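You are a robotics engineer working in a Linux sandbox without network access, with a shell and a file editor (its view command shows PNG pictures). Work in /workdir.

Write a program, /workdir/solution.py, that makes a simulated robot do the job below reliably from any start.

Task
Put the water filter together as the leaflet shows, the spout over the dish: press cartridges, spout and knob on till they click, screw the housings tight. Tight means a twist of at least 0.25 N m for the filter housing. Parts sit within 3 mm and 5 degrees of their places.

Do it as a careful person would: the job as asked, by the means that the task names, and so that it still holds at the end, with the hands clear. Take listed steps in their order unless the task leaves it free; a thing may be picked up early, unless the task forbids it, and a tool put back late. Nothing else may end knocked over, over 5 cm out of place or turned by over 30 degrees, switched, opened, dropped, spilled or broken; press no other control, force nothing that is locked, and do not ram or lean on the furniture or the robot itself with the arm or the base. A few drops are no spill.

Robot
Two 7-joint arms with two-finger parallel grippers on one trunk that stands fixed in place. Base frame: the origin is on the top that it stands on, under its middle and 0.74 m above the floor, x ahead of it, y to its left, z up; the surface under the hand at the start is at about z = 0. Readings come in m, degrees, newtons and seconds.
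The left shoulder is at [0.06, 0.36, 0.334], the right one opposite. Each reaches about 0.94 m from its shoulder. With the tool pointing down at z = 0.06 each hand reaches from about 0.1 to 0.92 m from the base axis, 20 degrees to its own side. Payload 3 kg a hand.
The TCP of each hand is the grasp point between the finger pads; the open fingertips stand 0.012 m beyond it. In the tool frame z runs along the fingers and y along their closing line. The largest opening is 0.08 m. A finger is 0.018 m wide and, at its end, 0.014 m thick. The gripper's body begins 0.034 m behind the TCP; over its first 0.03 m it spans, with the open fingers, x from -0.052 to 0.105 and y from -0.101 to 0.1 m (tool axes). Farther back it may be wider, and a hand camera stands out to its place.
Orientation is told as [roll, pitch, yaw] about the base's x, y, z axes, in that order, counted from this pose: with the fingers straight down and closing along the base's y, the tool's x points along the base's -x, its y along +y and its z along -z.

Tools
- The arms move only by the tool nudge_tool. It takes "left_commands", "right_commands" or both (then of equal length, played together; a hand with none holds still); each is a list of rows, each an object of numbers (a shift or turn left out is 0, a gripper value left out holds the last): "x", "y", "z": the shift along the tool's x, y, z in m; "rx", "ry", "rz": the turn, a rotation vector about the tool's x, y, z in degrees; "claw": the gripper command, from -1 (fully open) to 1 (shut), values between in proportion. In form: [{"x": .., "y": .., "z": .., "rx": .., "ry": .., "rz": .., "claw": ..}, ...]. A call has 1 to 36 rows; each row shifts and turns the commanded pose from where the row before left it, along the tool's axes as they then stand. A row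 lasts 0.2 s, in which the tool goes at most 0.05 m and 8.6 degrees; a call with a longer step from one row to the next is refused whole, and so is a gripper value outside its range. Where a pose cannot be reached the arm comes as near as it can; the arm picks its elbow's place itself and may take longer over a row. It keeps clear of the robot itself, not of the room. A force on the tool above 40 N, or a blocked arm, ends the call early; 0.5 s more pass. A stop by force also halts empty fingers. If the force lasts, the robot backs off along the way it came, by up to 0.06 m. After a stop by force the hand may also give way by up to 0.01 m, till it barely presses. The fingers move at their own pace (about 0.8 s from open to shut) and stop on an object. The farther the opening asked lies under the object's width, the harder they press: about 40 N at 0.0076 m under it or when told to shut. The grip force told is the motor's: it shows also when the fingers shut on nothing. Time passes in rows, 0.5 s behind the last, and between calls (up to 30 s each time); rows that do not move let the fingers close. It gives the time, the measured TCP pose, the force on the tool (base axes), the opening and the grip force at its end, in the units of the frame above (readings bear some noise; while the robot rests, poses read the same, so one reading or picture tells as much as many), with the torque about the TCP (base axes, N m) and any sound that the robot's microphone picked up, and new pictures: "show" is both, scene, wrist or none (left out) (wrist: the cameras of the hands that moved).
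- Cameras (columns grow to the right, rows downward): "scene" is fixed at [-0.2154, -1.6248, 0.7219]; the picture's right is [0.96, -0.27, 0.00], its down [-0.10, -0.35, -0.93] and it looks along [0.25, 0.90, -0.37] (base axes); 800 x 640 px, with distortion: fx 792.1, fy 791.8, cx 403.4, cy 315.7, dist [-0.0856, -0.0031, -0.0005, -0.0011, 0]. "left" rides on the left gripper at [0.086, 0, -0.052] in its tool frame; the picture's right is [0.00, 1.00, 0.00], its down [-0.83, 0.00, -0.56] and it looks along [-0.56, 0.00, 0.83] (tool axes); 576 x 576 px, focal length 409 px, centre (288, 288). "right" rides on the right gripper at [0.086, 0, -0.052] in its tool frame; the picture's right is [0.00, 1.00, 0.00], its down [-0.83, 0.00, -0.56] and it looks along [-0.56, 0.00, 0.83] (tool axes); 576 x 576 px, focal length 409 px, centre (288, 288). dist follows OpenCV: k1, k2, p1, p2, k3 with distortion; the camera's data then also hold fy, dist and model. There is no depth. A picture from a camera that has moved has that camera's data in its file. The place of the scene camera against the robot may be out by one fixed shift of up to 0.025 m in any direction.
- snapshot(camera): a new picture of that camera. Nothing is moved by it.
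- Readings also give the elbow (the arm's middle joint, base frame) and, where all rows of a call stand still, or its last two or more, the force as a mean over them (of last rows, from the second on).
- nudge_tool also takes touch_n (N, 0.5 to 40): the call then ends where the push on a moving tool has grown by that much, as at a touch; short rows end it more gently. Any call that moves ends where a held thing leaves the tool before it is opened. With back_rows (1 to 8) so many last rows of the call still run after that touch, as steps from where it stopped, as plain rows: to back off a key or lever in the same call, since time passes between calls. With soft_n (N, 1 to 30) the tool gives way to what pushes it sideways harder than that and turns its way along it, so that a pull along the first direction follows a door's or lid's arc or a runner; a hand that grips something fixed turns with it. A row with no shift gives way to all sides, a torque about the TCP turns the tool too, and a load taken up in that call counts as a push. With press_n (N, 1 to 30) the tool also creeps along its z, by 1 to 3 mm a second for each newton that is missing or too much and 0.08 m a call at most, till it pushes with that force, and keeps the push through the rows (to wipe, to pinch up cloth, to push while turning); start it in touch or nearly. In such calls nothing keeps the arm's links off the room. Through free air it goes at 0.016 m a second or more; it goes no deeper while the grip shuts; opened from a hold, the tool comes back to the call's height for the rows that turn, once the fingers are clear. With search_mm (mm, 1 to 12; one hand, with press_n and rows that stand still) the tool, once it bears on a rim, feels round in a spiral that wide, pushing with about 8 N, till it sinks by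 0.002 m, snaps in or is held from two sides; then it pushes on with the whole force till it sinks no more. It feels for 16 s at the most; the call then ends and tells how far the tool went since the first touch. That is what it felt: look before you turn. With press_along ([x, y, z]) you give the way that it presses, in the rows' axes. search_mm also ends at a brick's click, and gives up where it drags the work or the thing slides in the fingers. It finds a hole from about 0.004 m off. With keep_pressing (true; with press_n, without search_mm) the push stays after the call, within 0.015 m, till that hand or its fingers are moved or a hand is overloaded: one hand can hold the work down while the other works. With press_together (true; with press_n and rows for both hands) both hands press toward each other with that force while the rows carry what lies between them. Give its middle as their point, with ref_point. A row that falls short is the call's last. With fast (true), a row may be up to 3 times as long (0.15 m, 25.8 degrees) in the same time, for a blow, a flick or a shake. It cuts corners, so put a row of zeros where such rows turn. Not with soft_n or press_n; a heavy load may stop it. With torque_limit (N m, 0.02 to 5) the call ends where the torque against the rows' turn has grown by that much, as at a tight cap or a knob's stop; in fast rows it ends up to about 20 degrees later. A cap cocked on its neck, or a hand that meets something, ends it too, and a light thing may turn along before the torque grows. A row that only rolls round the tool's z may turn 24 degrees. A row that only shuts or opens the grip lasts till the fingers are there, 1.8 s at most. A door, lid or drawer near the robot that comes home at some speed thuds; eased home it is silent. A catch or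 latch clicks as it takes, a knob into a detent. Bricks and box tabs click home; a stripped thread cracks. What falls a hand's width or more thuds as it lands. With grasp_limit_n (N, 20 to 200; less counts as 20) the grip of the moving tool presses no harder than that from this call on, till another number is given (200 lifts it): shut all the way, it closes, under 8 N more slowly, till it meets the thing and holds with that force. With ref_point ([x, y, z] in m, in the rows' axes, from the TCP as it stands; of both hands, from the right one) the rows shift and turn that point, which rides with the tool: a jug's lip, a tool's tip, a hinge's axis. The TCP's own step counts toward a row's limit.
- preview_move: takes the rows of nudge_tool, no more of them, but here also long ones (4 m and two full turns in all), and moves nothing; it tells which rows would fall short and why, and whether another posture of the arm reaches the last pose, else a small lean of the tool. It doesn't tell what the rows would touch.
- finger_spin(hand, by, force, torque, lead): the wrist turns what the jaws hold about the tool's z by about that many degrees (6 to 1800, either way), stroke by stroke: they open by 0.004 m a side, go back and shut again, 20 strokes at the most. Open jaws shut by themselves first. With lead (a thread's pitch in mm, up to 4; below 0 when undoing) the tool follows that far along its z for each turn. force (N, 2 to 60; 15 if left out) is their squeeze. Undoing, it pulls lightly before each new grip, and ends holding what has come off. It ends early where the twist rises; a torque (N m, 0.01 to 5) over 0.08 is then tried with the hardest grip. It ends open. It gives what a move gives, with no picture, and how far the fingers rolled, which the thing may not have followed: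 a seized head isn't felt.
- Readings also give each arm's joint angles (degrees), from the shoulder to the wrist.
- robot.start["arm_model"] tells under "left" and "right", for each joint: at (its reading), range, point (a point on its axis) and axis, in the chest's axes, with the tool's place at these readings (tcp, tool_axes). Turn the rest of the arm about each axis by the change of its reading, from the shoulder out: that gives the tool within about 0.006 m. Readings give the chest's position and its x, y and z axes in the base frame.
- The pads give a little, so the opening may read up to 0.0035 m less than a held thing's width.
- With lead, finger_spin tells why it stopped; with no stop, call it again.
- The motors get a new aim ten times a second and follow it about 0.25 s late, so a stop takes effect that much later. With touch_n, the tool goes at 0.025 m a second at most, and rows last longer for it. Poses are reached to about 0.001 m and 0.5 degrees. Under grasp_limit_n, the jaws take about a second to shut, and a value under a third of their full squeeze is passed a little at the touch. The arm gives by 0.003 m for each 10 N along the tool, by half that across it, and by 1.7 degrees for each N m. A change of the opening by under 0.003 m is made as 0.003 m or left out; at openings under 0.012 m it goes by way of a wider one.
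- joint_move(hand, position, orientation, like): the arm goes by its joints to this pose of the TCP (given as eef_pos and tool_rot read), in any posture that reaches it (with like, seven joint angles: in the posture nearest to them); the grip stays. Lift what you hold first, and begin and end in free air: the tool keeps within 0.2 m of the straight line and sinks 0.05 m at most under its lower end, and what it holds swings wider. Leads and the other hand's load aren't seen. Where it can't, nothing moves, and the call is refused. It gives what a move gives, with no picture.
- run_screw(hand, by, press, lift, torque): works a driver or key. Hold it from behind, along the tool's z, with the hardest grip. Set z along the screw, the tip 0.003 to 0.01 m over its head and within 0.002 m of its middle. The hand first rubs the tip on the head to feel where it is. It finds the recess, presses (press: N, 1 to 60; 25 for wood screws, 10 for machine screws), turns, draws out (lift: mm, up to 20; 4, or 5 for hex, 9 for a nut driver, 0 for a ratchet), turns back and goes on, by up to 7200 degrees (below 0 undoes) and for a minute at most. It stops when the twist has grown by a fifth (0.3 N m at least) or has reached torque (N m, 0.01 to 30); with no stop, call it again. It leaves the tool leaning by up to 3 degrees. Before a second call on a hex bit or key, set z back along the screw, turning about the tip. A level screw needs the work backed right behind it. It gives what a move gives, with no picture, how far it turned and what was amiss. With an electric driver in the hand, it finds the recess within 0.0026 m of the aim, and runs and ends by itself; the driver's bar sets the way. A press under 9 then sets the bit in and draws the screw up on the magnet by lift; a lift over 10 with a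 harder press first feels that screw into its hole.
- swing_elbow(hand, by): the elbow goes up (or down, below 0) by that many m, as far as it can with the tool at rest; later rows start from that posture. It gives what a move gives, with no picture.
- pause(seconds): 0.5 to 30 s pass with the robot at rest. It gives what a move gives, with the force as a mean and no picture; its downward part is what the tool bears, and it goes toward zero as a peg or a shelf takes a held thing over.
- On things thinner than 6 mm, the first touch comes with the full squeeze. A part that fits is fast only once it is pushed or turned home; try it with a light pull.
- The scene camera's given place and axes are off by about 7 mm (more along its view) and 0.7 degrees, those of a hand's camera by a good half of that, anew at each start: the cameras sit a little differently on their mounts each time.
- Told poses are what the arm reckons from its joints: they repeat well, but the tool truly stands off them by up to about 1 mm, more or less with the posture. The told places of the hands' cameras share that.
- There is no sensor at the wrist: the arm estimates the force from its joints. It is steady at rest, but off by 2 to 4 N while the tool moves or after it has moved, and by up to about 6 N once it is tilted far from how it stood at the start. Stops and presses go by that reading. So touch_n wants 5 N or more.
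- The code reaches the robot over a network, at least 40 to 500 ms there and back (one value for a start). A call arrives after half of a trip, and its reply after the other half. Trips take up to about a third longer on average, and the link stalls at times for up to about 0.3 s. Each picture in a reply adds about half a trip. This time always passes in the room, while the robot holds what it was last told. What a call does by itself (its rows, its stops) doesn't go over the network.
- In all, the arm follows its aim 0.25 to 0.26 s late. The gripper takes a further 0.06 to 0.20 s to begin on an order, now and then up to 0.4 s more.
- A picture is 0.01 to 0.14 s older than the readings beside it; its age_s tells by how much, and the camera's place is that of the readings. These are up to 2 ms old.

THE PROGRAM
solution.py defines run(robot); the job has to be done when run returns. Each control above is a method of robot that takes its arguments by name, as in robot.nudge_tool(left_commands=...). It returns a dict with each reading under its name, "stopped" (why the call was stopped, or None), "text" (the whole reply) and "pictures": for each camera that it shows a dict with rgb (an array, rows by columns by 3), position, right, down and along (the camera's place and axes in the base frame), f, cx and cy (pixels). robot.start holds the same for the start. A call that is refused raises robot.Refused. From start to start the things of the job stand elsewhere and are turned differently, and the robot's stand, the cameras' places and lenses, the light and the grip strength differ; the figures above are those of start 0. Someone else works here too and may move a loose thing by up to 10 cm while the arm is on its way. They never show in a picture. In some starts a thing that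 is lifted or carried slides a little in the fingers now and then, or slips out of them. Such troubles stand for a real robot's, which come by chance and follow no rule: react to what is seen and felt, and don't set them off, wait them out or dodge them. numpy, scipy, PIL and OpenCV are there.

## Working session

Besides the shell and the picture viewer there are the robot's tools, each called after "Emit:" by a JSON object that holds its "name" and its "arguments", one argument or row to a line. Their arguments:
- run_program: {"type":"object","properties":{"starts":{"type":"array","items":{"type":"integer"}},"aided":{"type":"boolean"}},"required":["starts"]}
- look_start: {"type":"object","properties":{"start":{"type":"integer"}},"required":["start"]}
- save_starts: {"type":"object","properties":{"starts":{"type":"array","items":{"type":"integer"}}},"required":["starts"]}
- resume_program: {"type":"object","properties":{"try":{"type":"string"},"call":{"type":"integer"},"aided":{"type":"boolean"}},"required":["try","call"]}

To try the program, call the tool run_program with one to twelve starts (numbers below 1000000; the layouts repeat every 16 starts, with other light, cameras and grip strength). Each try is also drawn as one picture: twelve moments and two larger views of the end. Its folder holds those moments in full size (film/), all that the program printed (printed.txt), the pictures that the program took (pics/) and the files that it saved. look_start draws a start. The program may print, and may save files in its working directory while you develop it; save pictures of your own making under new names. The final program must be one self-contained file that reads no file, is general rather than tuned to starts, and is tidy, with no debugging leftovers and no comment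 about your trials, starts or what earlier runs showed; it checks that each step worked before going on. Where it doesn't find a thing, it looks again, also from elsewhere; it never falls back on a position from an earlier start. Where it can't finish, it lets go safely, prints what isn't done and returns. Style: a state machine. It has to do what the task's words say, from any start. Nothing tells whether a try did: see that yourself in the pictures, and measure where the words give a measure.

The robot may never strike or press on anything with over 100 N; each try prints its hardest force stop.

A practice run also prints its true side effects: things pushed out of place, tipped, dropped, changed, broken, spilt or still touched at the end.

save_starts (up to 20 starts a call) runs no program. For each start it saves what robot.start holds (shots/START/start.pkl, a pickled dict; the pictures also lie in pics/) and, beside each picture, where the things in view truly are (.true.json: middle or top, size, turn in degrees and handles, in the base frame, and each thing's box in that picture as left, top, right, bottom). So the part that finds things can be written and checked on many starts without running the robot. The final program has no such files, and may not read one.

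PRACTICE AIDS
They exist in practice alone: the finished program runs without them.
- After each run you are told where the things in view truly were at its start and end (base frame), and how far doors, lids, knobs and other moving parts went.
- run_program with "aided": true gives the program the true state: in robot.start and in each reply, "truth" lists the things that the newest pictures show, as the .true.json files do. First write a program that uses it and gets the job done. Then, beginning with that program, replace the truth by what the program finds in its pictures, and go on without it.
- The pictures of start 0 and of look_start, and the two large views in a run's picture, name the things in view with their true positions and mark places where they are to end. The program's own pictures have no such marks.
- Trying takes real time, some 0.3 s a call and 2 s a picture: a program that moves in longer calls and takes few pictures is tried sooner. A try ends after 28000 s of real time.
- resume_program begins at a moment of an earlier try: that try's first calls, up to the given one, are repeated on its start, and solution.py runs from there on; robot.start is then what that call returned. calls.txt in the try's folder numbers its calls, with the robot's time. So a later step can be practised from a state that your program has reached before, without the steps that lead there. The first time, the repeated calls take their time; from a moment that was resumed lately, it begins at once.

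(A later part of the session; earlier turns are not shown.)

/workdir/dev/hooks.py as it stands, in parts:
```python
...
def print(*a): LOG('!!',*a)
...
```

View /workdir/v/a.png

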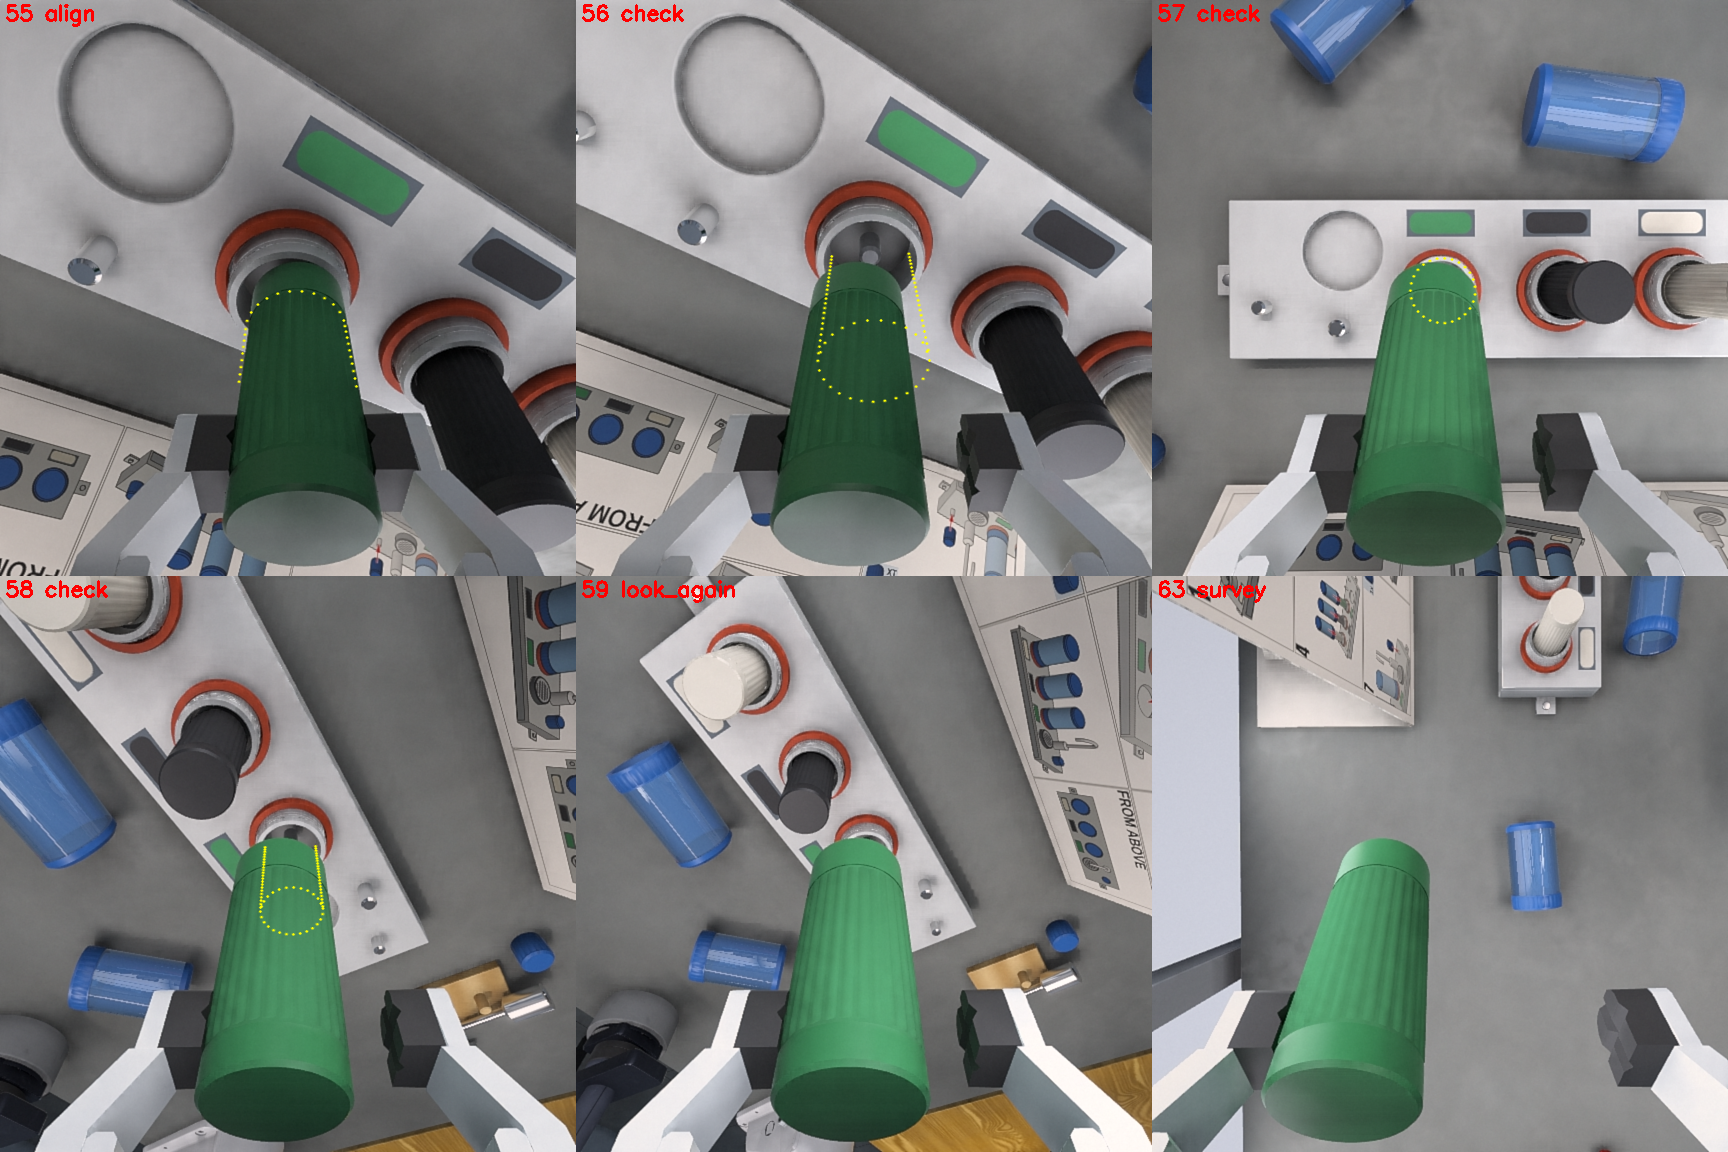

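```bash
cd /workdir; echo pops; grep -l "heard.*pop" runs/0[2-4]*/log.txt; echo; echo "stay/put"; grep -c "doesn't stay\|isn't where it was put" runs/0[34]*/log.txt | grep -v ":0" | tr '\n' ' '; echo; echo "slid cartridges (fit missed)"; grep -H "fit \(white\|black\|green\) d.*truth-fit" runs/0[34]*/log.txt | awk -F'truth-fit' '{split($2,a," "); gsub(/[()]/,"",a[3]); if (a[3]<-10) print}' | cut -c6-130; cat src/64_grips.py
```

```text
pops
runs/025_start0/log.txt
runs/045_start157/log.txt

stay/put
runs/033_start52/log.txt:1 runs/033_start57/log.txt:1 runs/035_start80/log.txt:1 runs/036_start109/log.txt:1 runs/041_start150/log.txt:1 runs/042_start158/log.txt:1 runs/042_start162/log.txt:1 runs/044_start167/log.txt:1 runs/044_start174/log.txt:1 runs/045_start157/log.txt:1 
slid cartridges (fit missed)
030_start13/log.txt:   v41 fit black d(-0.4 0.0 -0.4) rot[ 0 -1  0] sup 0.81 truth-fit (-0.2 0.3 -0.0)
030_start13/log.txt:   v44 fit white d(0.7 0.1 -0.9) rot[ 0 -2  1] sup 0.85 truth-fit (-0.5 -0.5 -1.3)
030_start13/log.txt:   v47 fit white d(0.0 0.1 -0.2) rot[0 1 0] sup 0.78 truth-fit (-0.6 -1.0 -1.0)
030_start13/log.txt:   v50 fit white d(-0.5 -0.2 -1.4) rot[0 0 0] sup 0.90 truth-fit (0.4 -0.0 -1.0)
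030_start13/log.txt:   v64 fit green d(-0.5 -0.0 -0.8) rot[0 0 0] sup 0.75 truth-fit (-0.1 0.1 -0.2)
030_start15/log.txt:   v37 fit green d(0.8 -0.1 -0.1) rot[ 0 -1  0] sup 0.77 truth-fit (-0.3 -0.1 -0.1)
030_start15/log.txt:   v52 fit white d(-0.2 -0.4 -1.2) rot[0 0 0] sup 0.70 truth-fit (-0.9 0.4 -1.2)
030_start33/log.txt:   v34 fit white d(0.6 0.0 -1.1) rot[ 0 -1  0] sup 0.85 truth-fit (-0.3 -0.0 -0.9)
030_start33/log.txt:   v37 fit green d(-0.8 0.1 -1.5) rot[ 0 -2  0] sup 0.82 truth-fit (0.7 0.5 -0.7)
030_start33/log.txt:   v46 fit black d(-0.3 0.4 -0.5) rot[0 1 0] sup 0.83 truth-fit (-0.9 0.6 -0.3)
030_start33/log.txt:   v52 fit black d(-0.1 0.0 -0.1) rot[ 0 -1  0] sup 0.91 truth-fit (-0.7 0.7 -0.5)
030_start36/log.txt:   v36 fit green d(-0.1 -0.4 -0.7) rot[ 0  0 -1] sup 0.86 truth-fit (-0.8 0.2 -0.6)
030_start36/log.txt:   v42 fit green d(-0.4 -0.1 -0.4) rot[0 0 0] sup 0.97 truth-fit (0.0 0.6 -0.3)
030_start36/log.txt:   v70 fit black d(0.5 0.0 -0.3) rot[ 0 -1  0] sup 0.87 truth-fit (-1.3 1.0 -0.4)
030_start36/log.txt:   v79 fit white d(0.3 -0.1 -0.5) rot[ 0 -1  0] sup 0.88 truth-fit (0.2 0.4 -0.5)
030_start41/log.txt:   v34 fit white d(-0.1 -0.2 -1.1) rot[ 0 -2  0] sup 0.90 truth-fit (-0.0 0.7 -1.3)
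030_start41/log.txt:   v37 fit white d(0.6 0.3 -0.8) rot[0 0 0] sup 0.86 truth-fit (0.1 0.8 -0.5)
031_start14/log.txt:   v34 fit white d(0.8 -0.2 -1.2) rot[0 0 0] sup 1.00 truth-fit (-1.1 -1.2 -1.5)
031_start14/log.txt:   v37 fit white d(-0.0 -0.2 -0.3) rot[ 0 -1  0] sup 0.89 truth-fit (0.1 -0.4 -0.6)
031_start14/log.txt:   v40 fit green d(-0.0 -0.0 -0.0) rot[ 0  0 -1] sup 0.99 truth-fit (1.0 -1.0 -0.2)
031_start14/log.txt:   v43 fit green d(0.9 -0.5 -0.0) rot[ 0 -1  0] sup 1.00 truth-fit (-1.5 -0.5 -0.6)
031_start14/log.txt:   v55 fit black d(-0.4 -0.1 -0.5) rot[ 0 -1  0] sup 0.82 truth-fit (-0.3 -0.5 -0.1)
031_start36/log.txt:   v45 fit black d(0.6 0.1 -0.7) rot[ 0 -2  0] sup 0.86 truth-fit (-0.0 0.2 -0.5)
031_start36/log.txt:   v56 fit white d(-1.6 -0.4 0.2) rot[ 1  1 -1] sup 0.89 truth-fit (0.2 1.0 -0.8)
031_start36/log.txt:   v59 fit white d(-0.1 -0.0 -0.7) rot[0 0 0] sup 1.00 truth-fit (-1.0 0.8 -0.6)
031_start38/log.txt:   v40 fit black d(-0.3 -1.2 -0.8) rot[ 0 -1  0] sup 0.87 truth-fit (0.2 1.6 -0.1)
031_start38/log.txt:   v46 fit white d(-1.2 -0.0 0.1) rot[0 1 0] sup 0.94 truth-fit (1.3 -0.4 -0.9)
031_start38/log.txt:   v49 fit white d(0.4 -0.9 -0.1) rot[ 0 -1  0] sup 0.98 truth-fit (0.3 -0.8 -0.2)
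031_start38/log.txt:   v52 fit green d(-0.5 -0.2 0.6) rot[ 0 -3  0] sup 1.00 truth-fit (0.6 -0.0 -0.4)
031_start38/log.txt:   v68 fit green d(0.5 -0.2 -1.0) rot[ 0 -1  0] sup 0.87 truth-fit (0.7 -0.9 -0.4)
031_start41/log.txt:   v39 fit white d(1.3 0.3 -1.0) rot[ 0 -2  0] sup 0.96 truth-fit (-0.6 1.3 -1.0)
031_start41/log.txt:   v42 fit white d(1.0 0.5 -0.9) rot[0 0 0] sup 0.87 truth-fit (0.4 0.2 -0.3)
031_start41/log.txt:   v45 fit black d(0.7 -0.3 -0.3) rot[0 0 0] sup 0.45 truth-fit (-0.3 0.3 -0.3)
031_start41/log.txt:   v56 fit green d(-0.3 0.1 -0.1) rot[0 0 0] sup 0.55 truth-fit (-0.1 1.1 -0.7)
031_start41/log.txt:   v62 fit green d(-0.1 0.7 0.2) rot[ 0 -1  0] sup 0.77 truth-fit (-0.2 0.7 -0.6)
032_start48/log.txt:   v37 fit black d(0.4 0.5 0.3) rot[ 0 -1  0] sup 0.45 truth-fit (-0.5 -0.4 -0.3)
032_start48/log.txt:   v55 fit green d(0.9 0.3 0.1) rot[ 0 -1  0] sup 0.45 truth-fit (0.1 0.2 -0.6)
032_start48/log.txt:   v58 fit green d(0.0 0.6 -0.1) rot[0 0 0] sup 0.78 truth-fit (0.4 0.5 -0.2)
032_start49/log.txt:   v34 fit white d(0.2 -0.1 -1.0) rot[ 0 -1  0] sup 0.89 truth-fit (-0.3 0.5 -0.8)
032_start49/log.txt:   v37 fit green d(-1.0 0.4 0.1) rot[ 0 -1 -1] sup 0.77 truth-fit (0.4 0.4 -0.6)
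032_start49/log.txt:   v40 fit green d(0.3 0.1 -0.0) rot[0 0 0] sup 0.71 truth-fit (-0.5 0.7 -0.2)
032_start49/log.txt:   v46 fit black d(-0.7 -0.3 -0.4) rot[0 1 1] sup 0.79 truth-fit (-0.0 1.0 -0.2)
032_start49/log.txt:   v52 fit black d(-0.1 -0.3 -0.5) rot[ 0 -1  0] sup 0.87 truth-fit (0.0 0.4 -0.1)
032_start50/log.txt:   v42 fit white d(-0.3 0.2 -0.6) rot[ 0 -2  0] sup 0.91 truth-fit (0.8 0.2 -0.5)
032_start50/log.txt:   v51 fit green d(-0.0 0.3 -0.7) rot[ 0 -1  0] sup 0.81 truth-fit (-0.0 -0.0 -0.3)
032_start50/log.txt:   v54 fit green d(-0.2 0.5 0.4) rot[ 0 -1  0] sup 0.94 truth-fit (0.7 -0.1 -0.2)
032_start50/log.txt:   v57 fit green d(-0.3 -0.2 -0.1) rot[ 0 -1  0] sup 0.83 truth-fit (0.2 -0.1 -0.2)
032_start51/log.txt:   v37 fit black d(1.4 0.5 -0.9) rot[ 0 -2  0] sup 0.93 truth-fit (-0.5 0.7 -0.2)
032_start51/log.txt:   v43 fit black d(-0.3 0.3 0.1) rot[ 0 -2  0] sup 0.88 truth-fit (0.1 0.6 -0.6)
032_start51/log.txt:   v46 fit white d(-0.1 0.5 -1.3) rot[ 0 -2  0] sup 0.98 truth-fit (0.0 0.3 -1.1)
032_start51/log.txt:   v52 fit white d(0.4 0.3 -0.4) rot[ 0 -1  0] sup 0.98 truth-fit (0.0 -0.3 -0.4)
032_start53/log.txt:   v38 fit white d(0.0 -0.5 -1.0) rot[ 0 -1  0] sup 0.88 truth-fit (-0.8 0.3 -0.1)
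032_start53/log.txt:   v41 fit black d(1.6 -0.1 0.1) rot[ 0 -2  0] sup 0.93 truth-fit (-0.4 -1.6 -0.3)
032_start53/log.txt:   v44 fit black d(-0.3 -0.2 -0.1) rot[ 0 -1  0] sup 0.83 truth-fit (0.1 0.2 -0.2)
032_start53/log.txt:   v50 fit green d(-0.6 -0.5 0.1) rot[ 0 -1  0] sup 0.93 truth-fit (-1.2 -0.1 -0.1)
032_start55/log.txt:   v31 fit black d(0.2 0.0 0.0) rot[0 0 0] sup 0.98 truth-fit (0.4 0.0 -0.8)
032_start55/log.txt:   v45 fit white d(-0.2 0.4 0.5) rot[ 0 -2  0] sup 0.82 truth-fit (-0.0 -2.2 -0.0)
032_start55/log.txt:   v56 fit green d(-0.7 -0.1 0.6) rot[ 0 -1  0] sup 0.09 truth-fit (1.6 -1.3 -0.6)
032_start56/log.txt:   v32 fit black d(-0.8 -0.3 -0.5) rot[0 1 0] sup 0.58 truth-fit (-0.3 0.5 -0.8)
032_start56/log.txt:   v39 fit white d(-0.6 -0.1 -0.0) rot[0 0 0] sup 0.85 truth-fit (0.4 -0.1 -1.5)
032_start56/log.txt:   v48 fit green d(-0.2 0.2 -0.6) rot[ 0 -1  0] sup 0.71 truth-fit (-0.6 0.5 -0.6)
032_start56/log.txt:   v51 fit black d(0.9 -0.6 0.5) rot[ 0 -1  0] sup 0.99 truth-fit (-0.6 -0.4 -0.6)
032_start56/log.txt:   v54 fit black d(-0.3 -0.2 -0.6) rot[ 0 -1  0] sup 0.84 truth-fit (0.1 0.6 -0.4)
032_start58/log.txt:   v49 fit green d(0.4 0.3 -0.9) rot[ 0 -2 -1] sup 0.82 truth-fit (-0.9 0.1 -0.6)
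032_start58/log.txt:   v52 fit green d(0.5 -0.4 0.3) rot[0 0 0] sup 0.93 truth-fit (-0.4 -0.7 -0.5)
032_start58/log.txt:   v61 fit white d(-0.6 0.5 0.5) rot[0 2 0] sup 0.92 truth-fit (-0.0 0.2 -0.9)
032_start58/log.txt:   v64 fit white d(-0.1 0.1 -1.4) rot[0 0 0] sup 0.97 truth-fit (-0.8 -0.5 -1.5)
032_start59/log.txt:   v56 fit white d(-0.7 0.5 0.6) rot[0 1 0] sup 0.78 truth-fit (0.2 1.1 -0.7)
032_start59/log.txt:   v59 fit white d(-0.4 0.4 -0.3) rot[ 0 -1  0] sup 0.90 truth-fit (-0.3 -0.2 -0.5)
032_start60/log.txt:   v37 fit black d(-0.3 -0.1 0.2) rot[ 0 -1  0] sup 0.87 truth-fit (-1.0 0.2 -0.1)
032_start60/log.txt:   v40 fit white d(-0.2 0.9 0.7) rot[0 2 0] sup 0.85 truth-fit (0.4 0.6 -1.0)
032_start60/log.txt:   v43 fit white d(0.2 -0.0 -1.0) rot[0 0 0] sup 0.97 truth-fit (-0.3 -0.0 -0.8)
032_start60/log.txt:   v52 fit green d(-0.5 -0.1 0.4) rot[0 0 0] sup 0.85 truth-fit (-1.0 0.2 -0.3)
032_start61/log.txt:   v48 fit black d(-1.3 0.3 0.3) rot[ 0 -1  0] sup 0.88 truth-fit (-1.3 0.2 -0.2)
032_start61/log.txt:   v51 fit white d(-0.1 0.6 0.5) rot[0 1 0] sup 0.67 truth-fit (-0.7 -0.3 -0.3)
032_start61/log.txt:   v54 fit white d(-0.7 0.0 -0.5) rot[ 1  0 -1] sup 0.88 truth-fit (-0.1 -1.1 -1.9)
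032_start61/log.txt:   v57 fit white d(-0.1 0.4 -0.6) rot[ 0 -1  0] sup 0.85 truth-fit (-0.7 -0.1 -0.7)
032_start61/log.txt:   v60 fit green d(-0.6 -0.1 -0.3) rot[ 1 -1 -1] sup 1.00 truth-fit (-1.0 -0.6 -0.4)
032_start63/log.txt:   v55 fit white d(0.5 -0.0 0.3) rot[0 2 0] sup 0.73 truth-fit (0.2 0.3 -0.2)
032_start63/log.txt:   v58 fit white d(1.0 0.6 -0.0) rot[0 0 0] sup 0.75 truth-fit (-0.1 0.8 -0.8)
032_start63/log.txt:   v61 fit white d(0.6 0.3 -1.0) rot[ 0 -1  0] sup 0.91 truth-fit (-0.4 0.3 -1.1)
033_start52/log.txt:   v34 fit green d(0.8 0.2 -0.1) rot[0 0 0] sup 0.87 truth-fit (-0.1 0.2 -0.1)
033_start52/log.txt:   v57 fit white d(0.7 0.3 0.4) rot[0 0 0] sup 0.93 truth-fit (0.1 -0.4 -0.9)
033_start54/log.txt:   v39 fit black d(-0.6 -0.1 -0.8) rot[ 0 -1  0] sup 0.80 truth-fit (0.3 0.4 -0.7)
033_start54/log.txt:   v45 fit white d(-1.3 0.4 0.2) rot[0 1 0] sup 0.96 truth-fit (1.2 1.5 -0.9)
033_start54/log.txt:   v48 fit white d(0.5 0.1 -0.5) rot[ 0 -1  0] sup 0.94 truth-fit (-0.2 0.0 -0.7)
033_start54/log.txt:   v54 fit green d(-0.8 0.1 -1.0) rot[ 0 -2  0] sup 1.00 truth-fit (0.2 0.7 -0.9)
033_start55/log.txt:   v31 fit black d(1.0 0.8 -0.1) rot[0 0 0] sup 0.94 truth-fit (-0.5 0.1 -0.4)
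033_start55/log.txt:   v59 fit green d(-1.3 -0.2 0.8) rot[ 0 -1  0] sup 0.12 truth-fit (1.9 -1.4 -0.1)
033_start57/log.txt:   v38 fit white d(0.8 0.5 -1.8) rot[ 0 -2  0] sup 0.88 truth-fit (-1.1 0.6 -0.6)
033_start57/log.txt:   v41 fit white d(0.4 -0.4 -1.0) rot[0 0 0] sup 0.93 truth-fit (0.1 -0.7 -0.5)
033_start57/log.txt:   v47 fit black d(0.0 -0.3 -0.5) rot[ 0 -1  0] sup 0.88 truth-fit (-0.0 -0.4 -0.3)
033_start57/log.txt:   v59 fit green d(-0.4 -0.2 -0.5) rot[ 0 -1  0] sup 0.91 truth-fit (0.1 0.5 -0.7)
033_start62/log.txt:   v37 fit white d(0.4 -0.4 -0.4) rot[0 0 0] sup 1.00 truth-fit (-1.2 0.4 -1.0)
033_start62/log.txt:   v40 fit white d(-0.1 0.6 -0.4) rot[ 0 -1  0] sup 0.84 truth-fit (-0.2 0.3 -0.5)
033_start62/log.txt:   v46 fit green d(1.4 -0.2 0.1) rot[ 0 -1  0] sup 1.00 truth-fit (-0.4 -0.2 -0.7)
033_start62/log.txt:   v58 fit black d(0.1 -0.1 -0.4) rot[ 0 -1  0] sup 0.88 truth-fit (-0.7 0.0 -0.3)
033_start64/log.txt:   v42 fit black d(0.1 0.6 -0.3) rot[0 0 0] sup 0.77 truth-fit (0.0 0.7 -0.4)
033_start64/log.txt:   v45 fit white d(-0.4 0.1 -0.6) rot[ 0 -1  0] sup 0.81 truth-fit (0.3 0.6 -0.8)
033_start64/log.txt:   v51 fit white d(0.1 0.3 -0.4) rot[ 0 -1  0] sup 0.94 truth-fit (0.4 -0.1 -0.1)
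033_start64/log.txt:   v57 fit green d(0.1 0.4 0.1) rot[0 0 0] sup 0.45 truth-fit (-1.1 -0.0 -0.6)
033_start66/log.txt:   v42 fit black d(1.0 0.2 0.2) rot[0 0 0] sup 0.88 truth-fit (-0.4 0.3 -0.0)
033_start66/log.txt:   v48 fit white d(-0.2 -0.1 -1.3) rot[ 0 -1  0] sup 0.99 truth-fit (-0.0 0.3 -1.0)
033_start66/log.txt:   v54 fit green d(-1.2 -0.2 -0.6) rot[ 0 -1  0] sup 0.82 truth-fit (0.3 -0.5 -0.4)
033_start66/log.txt:   v57 fit green d(-0.6 0.2 0.5) rot[ 0 -1  0] sup 0.75 truth-fit (-0.2 0.2 -0.1)
033_start68/log.txt:   v34 fit green d(-0.1 0.3 -0.3) rot[0 0 0] sup 0.84 truth-fit (0.1 0.0 -0.1)
033_start68/log.txt:   v43 fit black d(0.1 0.1 -0.4) rot[ 0 -1  0] sup 0.88 truth-fit (-0.0 0.7 -0.6)
033_start68/log.txt:   v49 fit white d(0.7 0.3 -0.2) rot[0 0 1] sup 0.83 truth-fit (0.3 -0.4 -0.8)
033_start68/log.txt:   v52 fit white d(0.2 -0.0 -1.0) rot[ 0 -1  0] sup 0.90 truth-fit (0.2 -0.3 -0.4)
033_start69/log.txt:   v38 fit white d(0.6 -0.3 -1.2) rot[0 0 0] sup 0.97 truth-fit (0.0 -0.0 -0.5)
033_start69/log.txt:   v41 fit black d(1.0 0.3 0.6) rot[ 0 -2  0] sup 0.98 truth-fit (0.1 0.1 -0.0)
033_start71/log.txt:   v34 fit black d(-0.5 0.2 -0.8) rot[ 0 -1  0] sup 0.93 truth-fit (-0.1 -0.4 -0.4)
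033_start71/log.txt:   v47 fit white d(0.2 0.4 -0.6) rot[ 0 -2  0] sup 0.92 truth-fit (-0.3 0.2 -1.0)
033_start71/log.txt:   v50 fit white d(-0.7 0.2 -1.0) rot[0 0 0] sup 0.87 truth-fit (-0.1 -0.7 -0.8)
033_start71/log.txt:   v53 fit white d(0.8 0.0 -0.5) rot[0 0 0] sup 0.94 truth-fit (-0.1 -0.3 -0.3)
033_start71/log.txt:   v56 fit green d(-0.1 -0.3 -0.1) rot[0 0 0] sup 0.06 truth-fit (-0.1 -0.5 -0.4)
033_start71/log.txt:   v59 fit green d(-0.1 -0.1 0.1) rot[0 0 0] sup 0.35 truth-fit (-0.2 0.4 -0.2)
033_start72/log.txt:   v46 fit white d(-0.2 0.2 -0.3) rot[ 0 -1  0] sup 0.84 truth-fit (0.8 -0.6 -0.1)
033_start72/log.txt:   v52 fit green d(-0.8 0.7 0.0) rot[ 0 -1  0] sup 0.70 truth-fit (0.7 -0.4 -0.2)
033_start74/log.txt:   v38 fit black d(0.8 -0.3 0.2) rot[0 0 0] sup 0.45 truth-fit (-1.6 1.0 -0.4)
033_start74/log.txt:   v41 fit black d(-0.6 -0.1 -0.4) rot[ 0 -1  0] sup 0.88 truth-fit (-1.3 0.8 -0.2)
033_start74/log.txt:   v44 fit green d(-1.0 0.2 -0.7) rot[ 0 -3  0] sup 0.86 truth-fit (0.2 0.7 -1.0)
033_start74/log.txt:   v47 fit green d(0.6 -0.0 -0.1) rot[0 0 0] sup 0.95 truth-fit (0.5 0.2 -0.0)
033_start74/log.txt:   v56 fit white d(-0.5 0.5 0.3) rot[0 2 0] sup 0.96 truth-fit (1.0 0.8 -0.4)
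034_start101/log.txt:   v41 fit white d(-0.1 -0.1 -0.6) rot[ 0 -1  0] sup 0.93 truth-fit (-0.5 -0.2 -0.2)
034_start101/log.txt:   v50 fit green d(0.1 0.0 0.1) rot[ 0 -1  0] sup 0.98 truth-fit (-1.9 -0.1 -0.3)
034_start101/log.txt:   v53 fit green d(0.4 -0.5 -0.4) rot[ 0 -1  0] sup 0.78 truth-fit (-1.0 -0.0 -0.8)
034_start117/log.txt:   v60 fit black d(-0.3 0.2 -0.6) rot[ 0 -1  0] sup 0.90 truth-fit (-0.3 0.1 -0.5)
034_start117/log.txt:   v63 fit green d(-1.0 -0.1 0.9) rot[ 0 -2  0] sup 0.99 truth-fit (-0.8 0.0 -0.1)
034_start117/log.txt:   v66 fit green d(-0.4 -0.4 -0.2) rot[ 0 -2  0] sup 0.82 truth-fit (-0.9 0.3 -0.3)
034_start69/log.txt:   v43 fit white d(0.7 -0.8 -1.1) rot[0 0 0] sup 1.00 truth-fit (0.2 -0.6 -0.5)
034_start69/log.txt:   v51 fit black d(-1.0 -0.1 -0.6) rot[0 0 0] sup 0.30 truth-fit (0.5 -0.7 -1.6)
034_start69/log.txt:   v66 fit green d(-0.5 -0.7 0.4) rot[ 1 -1 -1] sup 0.96 truth-fit (0.5 -0.8 -0.2)
034_start69/log.txt:   v69 fit green d(-0.4 -0.2 0.2) rot[0 1 0] sup 0.82 truth-fit (-0.1 -0.4 -0.1)
034_start85/log.txt:   v42 fit white d(0.6 -0.1 -1.4) rot[ 0 -1  0] sup 0.97 truth-fit (0.6 0.2 -0.6)
034_start85/log.txt:   v56 fit green d(-0.6 0.5 -0.0) rot[ 0 -1  0] sup 0.98 truth-fit (-0.2 -1.2 -0.1)
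035_start80/log.txt:   v59 fit black d(-1.4 -0.2 -0.0) rot[ 0 -2  0] sup 0.80 truth-fit (0.1 -1.6 -0.4)
035_start80/log.txt:   v65 fit black d(-0.6 0.3 -0.4) rot[ 0 -1  0] sup 0.83 truth-fit (0.2 0.0 -0.5)
035_start80/log.txt:   v68 fit white d(-0.7 -0.0 -0.4) rot[ 0 -1  0] sup 0.85 truth-fit (-0.0 0.8 -0.5)
035_start80/log.txt:   v87 fit green d(-0.1 0.8 -0.2) rot[-1 -1  1] sup 1.00 truth-fit (-0.5 -0.6 -0.1)
035_start80/log.txt:   v90 fit green d(0.6 -0.0 0.1) rot[ 0 -1  0] sup 0.98 truth-fit (-0.9 0.6 -0.8)
035_start80/log.txt:   v93 fit green d(-0.4 0.2 -0.5) rot[ 0 -1  0] sup 1.00 truth-fit (-1.1 0.3 -0.9)
035_start80/log.txt:   v96 fit green d(-0.3 -0.3 -0.5) rot[ 0 -1  0] sup 1.00 truth-fit (-0.8 0.4 -0.0)
035_start80/log.txt:   v99 fit green d(-1.2 0.1 0.2) rot[ 0 -1  0] sup 1.00 truth-fit (-0.8 0.3 -0.2)
< truncated lines 152-328 >
...p 0.98 truth-fit (-1.2 -0.3 -0.9)
042_start156/log.txt:   v50 fit white d(0.6 -0.2 -1.2) rot[ 0 -1  0] sup 0.87 truth-fit (0.1 0.4 -1.6)
042_start156/log.txt:   v53 fit green d(-0.0 -0.2 -1.7) rot[ 0 -1  0] sup 0.80 truth-fit (0.9 0.9 -0.5)
042_start156/log.txt:   v59 fit green d(-0.5 -0.1 -0.3) rot[0 0 0] sup 0.87 truth-fit (-1.0 0.4 -0.1)
042_start157/log.txt:   v34 fit black d(-1.0 0.3 -0.8) rot[ 0 -1  0] sup 0.79 truth-fit (0.2 -1.7 -0.6)
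042_start157/log.txt:   v37 fit black d(-0.7 0.4 1.9) rot[ 0 -1  0] sup 0.96 truth-fit (-0.3 0.3 -0.4)
042_start157/log.txt:   v40 fit black d(-0.8 -0.1 -0.8) rot[ 0 -1  0] sup 0.85 truth-fit (-0.5 0.7 -0.7)
042_start157/log.txt:   v55 fit green d(-0.5 0.1 0.4) rot[0 0 0] sup 0.70 truth-fit (-0.7 -0.8 -0.5)
042_start158/log.txt:   v32 fit white d(1.6 -0.2 -1.2) rot[ 0 -1  0] sup 1.00 truth-fit (-1.1 0.4 -0.6)
042_start158/log.txt:   v118 fit green d(-0.3 0.3 -0.4) rot[0 0 0] sup 0.91 truth-fit (-1.3 1.8 -0.4)
042_start158/log.txt:   v133 fit black d(0.5 -0.3 -0.6) rot[ 0 -1  0] sup 1.00 truth-fit (-0.3 0.1 -0.4)
042_start158/log.txt:   v136 fit black d(0.5 -0.4 -0.2) rot[ 0 -1  0] sup 1.00 truth-fit (-0.9 -0.3 -0.2)
042_start158/log.txt:   v139 fit black d(-1.1 -0.2 -0.8) rot[ 0 -1  0] sup 1.00 truth-fit (-0.0 -0.0 -0.3)
042_start158/log.txt:   v142 fit black d(-0.6 -0.7 -1.1) rot[ 0 -1  0] sup 1.00 truth-fit (-1.1 0.4 -0.4)
042_start158/log.txt:   v165 fit white d(1.4 -0.7 -0.0) rot[0 1 0] sup 0.09 truth-fit (-2.7 -2.7 -1.0)
042_start158/log.txt:   v174 fit black d(0.5 -0.5 -0.6) rot[ 0 -1  0] sup 0.80 truth-fit (-0.3 -0.1 -0.2)
042_start158/log.txt:   v177 fit white d(0.3 -0.6 0.6) rot[ 0 -1  0] sup 0.94 truth-fit (-0.8 0.5 -0.2)
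042_start158/log.txt:   v180 fit white d(0.4 0.1 0.7) rot[0 0 0] sup 0.94 truth-fit (-0.5 1.1 -0.7)
042_start159/log.txt:   v37 fit green d(0.7 -0.9 -0.4) rot[ 0 -1  0] sup 0.73 truth-fit (-1.1 -0.4 -0.4)
042_start159/log.txt:   v46 fit black d(1.1 -0.2 -0.5) rot[ 0 -1  0] sup 0.88 truth-fit (0.4 0.3 -0.8)
042_start159/log.txt:   v49 fit white d(-0.6 -0.4 0.1) rot[0 2 0] sup 0.60 truth-fit (0.1 0.4 -0.1)
042_start159/log.txt:   v56 fit white d(-0.6 -0.5 -0.4) rot[0 0 0] sup 0.94 truth-fit (-0.2 0.6 -1.0)
042_start160/log.txt:   v46 fit black d(-0.7 -0.3 -0.5) rot[0 0 0] sup 1.00 truth-fit (0.2 -0.4 -0.5)
042_start160/log.txt:   v49 fit black d(-0.1 -0.1 -0.2) rot[ 0 -1  0] sup 0.83 truth-fit (-0.6 0.2 -0.5)
042_start160/log.txt:   v52 fit white d(0.5 -0.2 -0.8) rot[ 0 -1  0] sup 0.89 truth-fit (-0.4 -0.2 -1.0)
042_start160/log.txt:   v55 fit white d(-0.1 -0.4 1.3) rot[0 1 0] sup 0.99 truth-fit (0.7 0.6 -0.6)
042_start160/log.txt:   v58 fit white d(-0.3 -0.2 -0.3) rot[ 0 -1  0] sup 0.90 truth-fit (-0.3 0.8 -0.1)
042_start160/log.txt:   v69 fit green d(-0.2 0.1 -0.1) rot[0 0 0] sup 0.55 truth-fit (-0.3 -0.7 -0.2)
042_start161/log.txt:   v31 fit white d(-1.8 0.1 0.9) rot[0 0 0] sup 0.45 truth-fit (-1.1 -0.6 -0.1)
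042_start161/log.txt:   v34 fit white d(0.9 0.9 0.1) rot[ 0 -2  0] sup 0.88 truth-fit (0.2 -1.3 -0.1)
042_start161/log.txt:   v40 fit green d(0.9 0.0 0.3) rot[ 0 -1  0] sup 1.00 truth-fit (0.0 0.5 -0.4)
042_start161/log.txt:   v52 fit black d(-0.5 0.5 0.3) rot[ 0 -1  0] sup 0.91 truth-fit (-0.8 -0.2 -0.2)
042_start162/log.txt:   v48 fit black d(0.8 0.2 0.3) rot[ 0 -1  0] sup 0.92 truth-fit (-0.7 0.2 -0.4)
042_start162/log.txt:   v57 fit white d(0.3 0.4 -0.5) rot[ 0 -1  0] sup 0.97 truth-fit (-1.3 -0.3 -0.4)
042_start162/log.txt:   v63 fit green d(-1.7 -0.2 0.5) rot[ 0 -2  0] sup 0.97 truth-fit (0.0 -0.4 -0.7)
042_start162/log.txt:   v66 fit green d(-0.7 0.2 -0.3) rot[0 0 0] sup 0.75 truth-fit (0.5 -0.4 -0.5)
042_start163/log.txt:   v31 fit green d(0.4 0.1 0.0) rot[ 0 -1  0] sup 1.00 truth-fit (-0.8 -0.6 -0.9)
042_start163/log.txt:   v34 fit green d(-0.1 -0.1 -0.0) rot[0 0 0] sup 0.91 truth-fit (0.3 0.9 -0.3)
042_start163/log.txt:   v37 fit black d(0.6 0.0 -0.6) rot[ 0 -2  0] sup 0.93 truth-fit (-0.8 0.3 -0.3)
042_start163/log.txt:   v40 fit black d(0.8 -0.0 0.1) rot[ 0 -2  0] sup 0.91 truth-fit (-0.3 -0.3 -0.6)
042_start163/log.txt:   v43 fit black d(-0.1 0.0 -0.3) rot[ 0 -1  0] sup 0.84 truth-fit (-0.0 0.3 -0.8)
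042_start163/log.txt:   v46 fit white d(-0.0 -0.1 -0.2) rot[0 0 0] sup 0.95 truth-fit (-0.3 0.5 -0.3)
042_start163/log.txt:   v49 fit white d(0.1 0.5 -0.7) rot[0 0 0] sup 0.92 truth-fit (-0.3 -0.6 -1.7)
042_start163/log.txt:   v52 fit white d(0.6 0.1 -1.4) rot[0 0 0] sup 0.96 truth-fit (0.4 1.0 -1.3)
043_start164/log.txt:   v34 fit green d(-0.9 -0.2 -0.4) rot[ 0 -1  0] sup 0.84 truth-fit (0.3 0.6 -0.4)
043_start164/log.txt:   v43 fit black d(-0.1 0.1 -0.5) rot[0 0 0] sup 0.83 truth-fit (-1.4 -0.3 -0.5)
043_start164/log.txt:   v46 fit white d(-0.1 -0.1 -1.7) rot[ 0 -2  0] sup 0.89 truth-fit (0.0 -0.3 -1.8)
044_start165/log.txt:   v48 fit white d(1.1 0.5 -1.2) rot[ 0 -1  0] sup 0.97 truth-fit (0.5 1.0 -1.1)
044_start165/log.txt:   v51 fit black d(-0.3 0.3 -0.2) rot[ 0 -2  0] sup 0.96 truth-fit (-0.3 -0.2 -0.5)
044_start165/log.txt:   v54 fit black d(-0.5 0.2 -0.7) rot[ 0 -1  0] sup 0.87 truth-fit (-0.3 -1.0 -0.4)
044_start165/log.txt:   v60 fit green d(1.3 -0.1 -0.0) rot[ 0 -1  0] sup 1.00 truth-fit (-0.4 -0.4 -0.7)
044_start166/log.txt:   v37 fit black d(-0.6 -0.3 -0.2) rot[ 0 -1  0] sup 0.82 truth-fit (0.0 0.2 -0.3)
044_start166/log.txt:   v43 fit white d(-2.2 -0.2 1.0) rot[0 2 0] sup 0.95 truth-fit (1.4 0.8 -0.6)
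044_start166/log.txt:   v46 fit white d(0.0 -0.1 -0.5) rot[ 0 -1  0] sup 1.00 truth-fit (-0.5 -0.2 -0.9)
044_start166/log.txt:   v49 fit green d(0.1 -0.1 -0.8) rot[ 0 -1  0] sup 1.00 truth-fit (0.3 -0.5 -0.2)
044_start167/log.txt:   v31 fit black d(2.3 -0.2 0.5) rot[ 0 -1  0] sup 0.92 truth-fit (-0.6 -1.2 -0.5)
044_start167/log.txt:   v48 fit white d(-0.6 -0.9 -1.3) rot[ 0 -2  0] sup 0.87 truth-fit (-0.2 0.8 -1.2)
044_start167/log.txt:   v51 fit white d(0.7 0.5 -0.3) rot[0 0 1] sup 0.89 truth-fit (-1.0 -1.3 -1.0)
044_start167/log.txt:   v54 fit white d(0.5 -0.1 -1.3) rot[ 0 -1  0] sup 0.95 truth-fit (-0.1 0.1 -0.9)
044_start167/log.txt:   v67 fit green d(1.8 0.2 -2.0) rot[0 2 0] sup 0.93 truth-fit (-2.0 0.2 -1.1)
044_start167/log.txt:   v74 fit green d(-0.3 -0.5 -0.2) rot[0 0 0] sup 0.94 truth-fit (-0.5 0.5 -0.4)
044_start168/log.txt:   v31 fit black d(-1.3 -0.1 -1.1) rot[0 1 0] sup 0.84 truth-fit (-0.5 -0.5 -1.1)
044_start168/log.txt:   v46 fit white d(-0.3 0.0 0.2) rot[ 0 -1  0] sup 0.89 truth-fit (0.5 -1.4 -0.2)
044_start168/log.txt:   v52 fit green d(-0.4 -0.1 -0.4) rot[ 0 -1  0] sup 0.66 truth-fit (0.5 -0.3 -0.2)
044_start169/log.txt:   v53 fit white d(0.3 -0.4 -0.8) rot[0 0 0] sup 0.89 truth-fit (-1.0 0.7 -0.9)
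044_start169/log.txt:   v65 fit green d(-1.4 0.5 0.4) rot[0 1 0] sup 0.43 truth-fit (-0.9 -0.3 -0.0)
044_start170/log.txt:   v48 fit green d(1.7 -0.3 -0.1) rot[ 0 -1  0] sup 0.96 truth-fit (-0.0 -0.1 -0.1)
044_start170/log.txt:   v54 fit white d(-0.5 0.0 -0.7) rot[ 0 -1  0] sup 1.00 truth-fit (-1.3 0.1 -0.3)
044_start170/log.txt:   v57 fit white d(-0.4 0.0 0.7) rot[0 3 0] sup 0.96 truth-fit (0.9 1.1 -0.2)
044_start170/log.txt:   v60 fit white d(0.1 -0.1 -0.1) rot[ 0 -1  0] sup 0.98 truth-fit (-0.7 -0.6 -0.0)
044_start171/log.txt:   v51 fit black d(-0.2 0.1 -0.2) rot[0 0 0] sup 0.87 truth-fit (-0.2 0.2 -0.6)
044_start171/log.txt:   v57 fit white d(0.5 -0.2 1.0) rot[0 1 0] sup 0.94 truth-fit (-0.8 -1.5 -0.9)
044_start171/log.txt:   v60 fit white d(-0.0 -0.0 -1.5) rot[0 0 0] sup 0.94 truth-fit (-0.2 0.2 -1.4)
044_start172/log.txt:   v59 fit white d(-1.2 -0.3 -1.0) rot[ 0 -1  0] sup 0.89 truth-fit (-0.4 0.4 -1.5)
044_start172/log.txt:   v62 fit white d(0.3 0.2 -0.3) rot[ 0 -1  0] sup 0.94 truth-fit (-1.1 0.1 -0.6)
044_start172/log.txt:   v68 fit black d(1.2 0.1 -0.5) rot[ 0 -1  0] sup 0.98 truth-fit (-1.7 -0.2 -0.1)
044_start172/log.txt:   v71 fit black d(1.1 0.4 -1.2) rot[ 0 -1  0] sup 0.87 truth-fit (-0.3 0.4 -0.8)
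044_start172/log.txt:   v77 fit green d(-1.1 0.5 -0.8) rot[0 1 0] sup 0.30 truth-fit (-1.3 0.2 -1.2)
044_start172/log.txt:   v80 fit green d(-0.3 0.4 -1.2) rot[ 0 -1  0] sup 0.88 truth-fit (-0.3 0.1 -0.5)
044_start173/log.txt:   v34 fit black d(-1.4 0.1 -0.7) rot[ 0 -1  0] sup 0.78 truth-fit (0.2 -0.5 -0.2)
044_start173/log.txt:   v49 fit white d(0.8 -0.3 -0.8) rot[ 0 -1  0] sup 0.85 truth-fit (0.6 -0.0 -1.5)
044_start173/log.txt:   v55 fit white d(-1.4 0.2 0.2) rot[ 0 -1  0] sup 0.94 truth-fit (1.1 -0.5 -0.1)
044_start173/log.txt:   v68 fit green d(-0.2 -0.1 -0.8) rot[ 0 -1  0] sup 0.95 truth-fit (0.4 0.0 -0.4)
044_start174/log.txt:   v42 fit white d(0.3 -0.4 0.8) rot[0 2 0] sup 0.96 truth-fit (0.5 -0.4 -0.9)
044_start174/log.txt:   v45 fit white d(-0.5 -0.5 -0.4) rot[ 0 -2  0] sup 0.90 truth-fit (0.5 0.0 -0.1)
044_start174/log.txt:   v71 fit black d(0.7 -0.3 -0.1) rot[0 1 0] sup 0.94 truth-fit (0.6 0.5 -0.1)
044_start174/log.txt:   v78 fit black d(2.8 -0.5 -0.7) rot[0 1 0] sup 0.93 truth-fit (-0.2 -0.6 -1.8)
044_start175/log.txt:   v37 fit green d(1.4 -0.6 -0.7) rot[ 0 -1  0] sup 0.76 truth-fit (-1.0 0.5 -0.8)
044_start175/log.txt:   v49 fit white d(-1.7 0.4 0.8) rot[ 0 -1  0] sup 0.65 truth-fit (-0.4 1.8 -0.2)
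044_start175/log.txt:   v52 fit white d(1.2 -0.3 -0.7) rot[ 0 -1  0] sup 0.90 truth-fit (-0.8 0.6 -1.0)
044_start175/log.txt:   v55 fit white d(1.1 0.1 -1.1) rot[0 0 0] sup 0.94 truth-fit (-0.0 -0.3 -1.1)
044_start176/log.txt:   v55 fit black d(-0.3 0.2 0.2) rot[0 1 0] sup 0.82 truth-fit (0.0 -0.4 -0.2)
044_start176/log.txt:   v61 fit black d(0.1 0.4 -0.4) rot[ 0 -1  0] sup 0.88 truth-fit (0.3 0.1 -0.8)
044_start176/log.txt:   v70 fit white d(0.5 0.2 0.5) rot[ 0 -1  0] sup 0.92 truth-fit (-0.5 -0.6 -0.8)
045_start157/log.txt:   v34 fit black d(-1.0 0.3 -0.3) rot[ 0 -1  0] sup 0.77 truth-fit (-0.3 -1.5 -0.6)
045_start157/log.txt:   v37 fit black d(0.2 -0.0 0.4) rot[ 0 -1  0] sup 0.98 truth-fit (0.0 0.1 -0.1)
045_start157/log.txt:   v40 fit black d(-0.8 0.1 -0.8) rot[ 0 -1  0] sup 0.86 truth-fit (-0.8 1.7 -0.0)
045_start157/log.txt:   v49 fit green d(-1.4 -0.1 1.0) rot[0 0 0] sup 0.95 truth-fit (-0.8 -1.4 -0.4)
045_start176/log.txt:   v73 fit white d(0.0 -0.8 -1.2) rot[ 1  0 -1] sup 1.00 truth-fit (-1.2 -0.5 -1.3)
045_start176/log.txt:   v76 fit white d(0.8 0.3 0.1) rot[0 0 0] sup 0.87 truth-fit (-0.2 -0.7 -0.0)
# ---------------------------------------------------------------------------
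# The ways to hold each part.
# ---------------------------------------------------------------------------
@dataclass(eq=False)
class Grip:
    """The tool's pose in the part's frame, the width it holds, and whether the part can be fitted or stood up so."""
    tool: np.ndarray
    width: float
    cost: float
    fits: bool = False
    stands: bool = True

    @property
    def openings(self):
        return min(self.width + 0.022, 0.08), self.width + 0.009


def both_ways(place, tilt, width, cost, fits=False, azimuth=0):
    """Two grips at a place, the hand leaning by the tilt toward -x, with the camera toward the foot or away from it."""
    tool = turn(2, azimuth) @ shift(*place) @ turn(1, -tilt) @ TOOL_DOWN
    return [Grip(tool, width, cost, fits), Grip(tool @ turn(2, 180), width, cost + 0.3 * (tilt > 40), fits)]


def side_grips(shape, heights, tilts, width, lift=0.002, cost=0.0, azimuth=0):
    """Grips across a lying part that leave the palm clear of it; the first height and tilt are the best."""
    grips = [grip for i, z in enumerate(heights) for tilt in tilts for grip in both_ways(
        (-lift, 0, z), tilt, width, cost + 0.15 * i + abs(tilt - tilts[0]) / 120, azimuth=azimuth)]
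    return [grip for grip in grips if clearance(shape.solids, carry_balls(grip.tool, PALM)).min() > -0.002]


RING_WALL = (0.0265, 0.004)


def ring_grips():
    """Across the ring's wall, the fingertips just clear of the table."""
    return [grip for tilt, z in ((0, 0.016), (12, 0.0175), (25, 0.0165), (40, 0.0168))
            for side in ((1, -1) if tilt else (1,))
            for grip in both_ways((0, RING_WALL[0], z), side * tilt, 0.005, tilt / 10, tilt < 20)]


def spout_grips():
    """From the top when it stands; across the collar, tube or hook, as deep as the table allows, when it lies."""
    grips = both_ways((-0.002, 0, 0.125), 0, 0.008, 0, True)
    grips[0].cost += 3  # The hook would hide the collar from the camera.
    grips += side_grips(SPOUT, (0.122, 0.1), (-20, 20, -40, -60), 0.008, 0, 2.0)
    for azimuth, (lie, _) in zip((-90, 90), SPOUT.lies):
        across = (side_grips(SPOUT, [0.02], (90, 100, 80, 110, 70, 122, 135), 0.026, 0.003, 1.0, azimuth)
                  + side_grips(SPOUT, (0.09, 0.105, 0.072, 0.054), (80, 70, 90), 0.008, 0.002, 0, azimuth))
        for roll in (-10, 10):
            across += side_grips(SPOUT, [0.02], (90, 105, 120), 0.026, 0.003, 2.0, azimuth + roll)
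        for bend in (30, 60, 75, 90, 105, 120, 150):
            spot = lie @ SPOUT.loop @ turn(1, -bend) @ shift(0.028)
            plumb = moved(spin(2, math.atan2(spot[1, 2], spot[0, 2])), origin(spot) + 0.002 * UP) @ TOOL_DOWN
            for half, tilt in itertools.product((0, 180), (0, 14, -14)):
                tool = invert(lie) @ plumb @ turn(2, half) @ turn(1, tilt)
                across.append(Grip(tool, 0.008, 2 + bend / 100 + abs(tilt) / 30, stands=False))
        for grip in across:
            lift = 0.0012 - tips_height(lie @ grip.tool, 0.03)
            grips.append(replace(grip, cost=grip.cost - 100 * max(lift, 0)))
            if lift > 0:
                shallow = invert(lie) @ shift(z=lift) @ lie @ grip.tool
                grips.append(replace(grip, tool=shallow, cost=grip.cost + 60 * lift))
    return grips


def cylinder_grips(shape):
    width, top = 2 * shape.radius, shape.height
    if shape in (DISH, KNOB):
        low = 0.0215 if shape is DISH else 0.017
        grips = [grip for tilt in (0, 10, 20, 32, 45, 58) for grip in both_ways(
            (0, 0, max(low, tilt / 2300) + (tilt > 0) * 0.002), tilt, width, tilt / 30, tilt < 40)]
        return grips + side_grips(shape, [top / 2], (90, 70, 110, 45, 135), width, 0.003, 1.0) + [
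            Grip(shape.flipped @ grip.tool, width, grip.cost + 1) for grip in grips]
    if shape is HOUSING:
        grips = both_ways((0, 0, top - 0.006), 0, width - 0.001, 0, True)[:1]
    else:
        grips = (both_ways((0, 0, top - 0.0335), 0, width, 0, True)[:1]
                 + both_ways((0, 0, top - 0.018), 0, width, 1.5, True)[:1]
                 + both_ways((0, 0, top - 0.018), 20, width, 2, True))
    heights = (top - 0.016, top - 0.03, top / 2, 0.03, 0.016)
    by_the_ends = [grip for inset, cost in ((0.008, 2), (0.002, 3))
                   for z, tilts in ((top - inset, (40, 30)), (inset, (140, 150)))
                   for grip in side_grips(shape, [z], tilts, width, 0.004, cost)]
    return grips + side_grips(shape, heights, (48, 60, 75, 90, 105, 120, 132), width) + by_the_ends


GRIPS = {RING: ring_grips(), SPOUT: spout_grips(),
         **{shape: cylinder_grips(shape) for shape in [HOUSING, DISH, KNOB] + CARTRIDGES}}
```

```bash
cd /workdir; grep -B6 -A3 "heard.*pop" runs/025_start0/log.txt | cut -c1-110 | head -14; cp solution.py /tmp/solution_hooks.py; cat > solution.py <<'E'
import numpy as np
def run(robot):
    def show(tag,r):
        s=robot.snapshot(camera='left'); T=s['truth']; T=T['things'] if isinstance(T,dict) else T
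        t=r.get('text','')
        print(tag,np.round(r['left_eef_pos'],3),'w',r['left_width'],'gf',r['left_grasp_force'],'F',r['left_force'],[(x['centre'],x.get('tilt')) for x in T if 'mineral' in x['name']],t[t.index('heard'):][:20] if 'heard' in t else '')
    show('start',robot.start)
    show('down',robot.nudge_tool(left_commands=[{'z':0.005}]*4,touch_n=6))
    show('shut',robot.nudge_tool(left_commands=[{'claw':1},{},{}]))
    show('open',robot.nudge_tool(left_commands=[{'claw':-0.1},{},{},{}]))
    show('up',robot.nudge_tool(left_commands=[{'z':-0.01}]*4+[{},{}]))
    show('shut',robot.nudge_tool(left_commands=[{'claw':1},{},{}]))
    show('down',robot.nudge_tool(left_commands=[{'z':0.004}]*20,touch_n=6))
    show('open',robot.nudge_tool(left_commands=[{'claw':-0.1},{},{},{}]))
    show('push',robot.nudge_tool(left_commands=[{'z':0.002}]*6,touch_n=20))
    show('up',robot.nudge_tool(left_commands=[{'z':-0.01}]*6+[{},{}]))
E
sed -n '316,322p' runs/045_start157/calls.txt
```

```text
   stopped: stopped in row 8 (right hand): it sank and bears again, or is held from two sides; the commanded p
   heard: snap
   press 10 {'search_mm': 4} h 31.2 the right tool went since the first touch: [-0.0011, 0.0032, -0.0025]
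!! Setback: the green cartridge doesn't go onto its seat
   (v113 in fit)
RECOVER
   heard: pop
   v114 fit green d(0.1 -0.6 3.1) rot[ 0 -1  0] sup 0.61 truth-fit (-0.1 -1.2 -26.9)
   v114 fit base d(-0.5 1.0 -0.1) rot[0 0 0] sup 0.95 
   feel off (-0.0 0.5 11.9)
316 644.3 s nudge_tool
317 646.5 s nudge_tool
318 647.4 s nudge_tool
319 649.5 s nudge_tool
320 651.4 s nudge_tool
321 651.5 s snapshot
322 652.1 s preview_move
```

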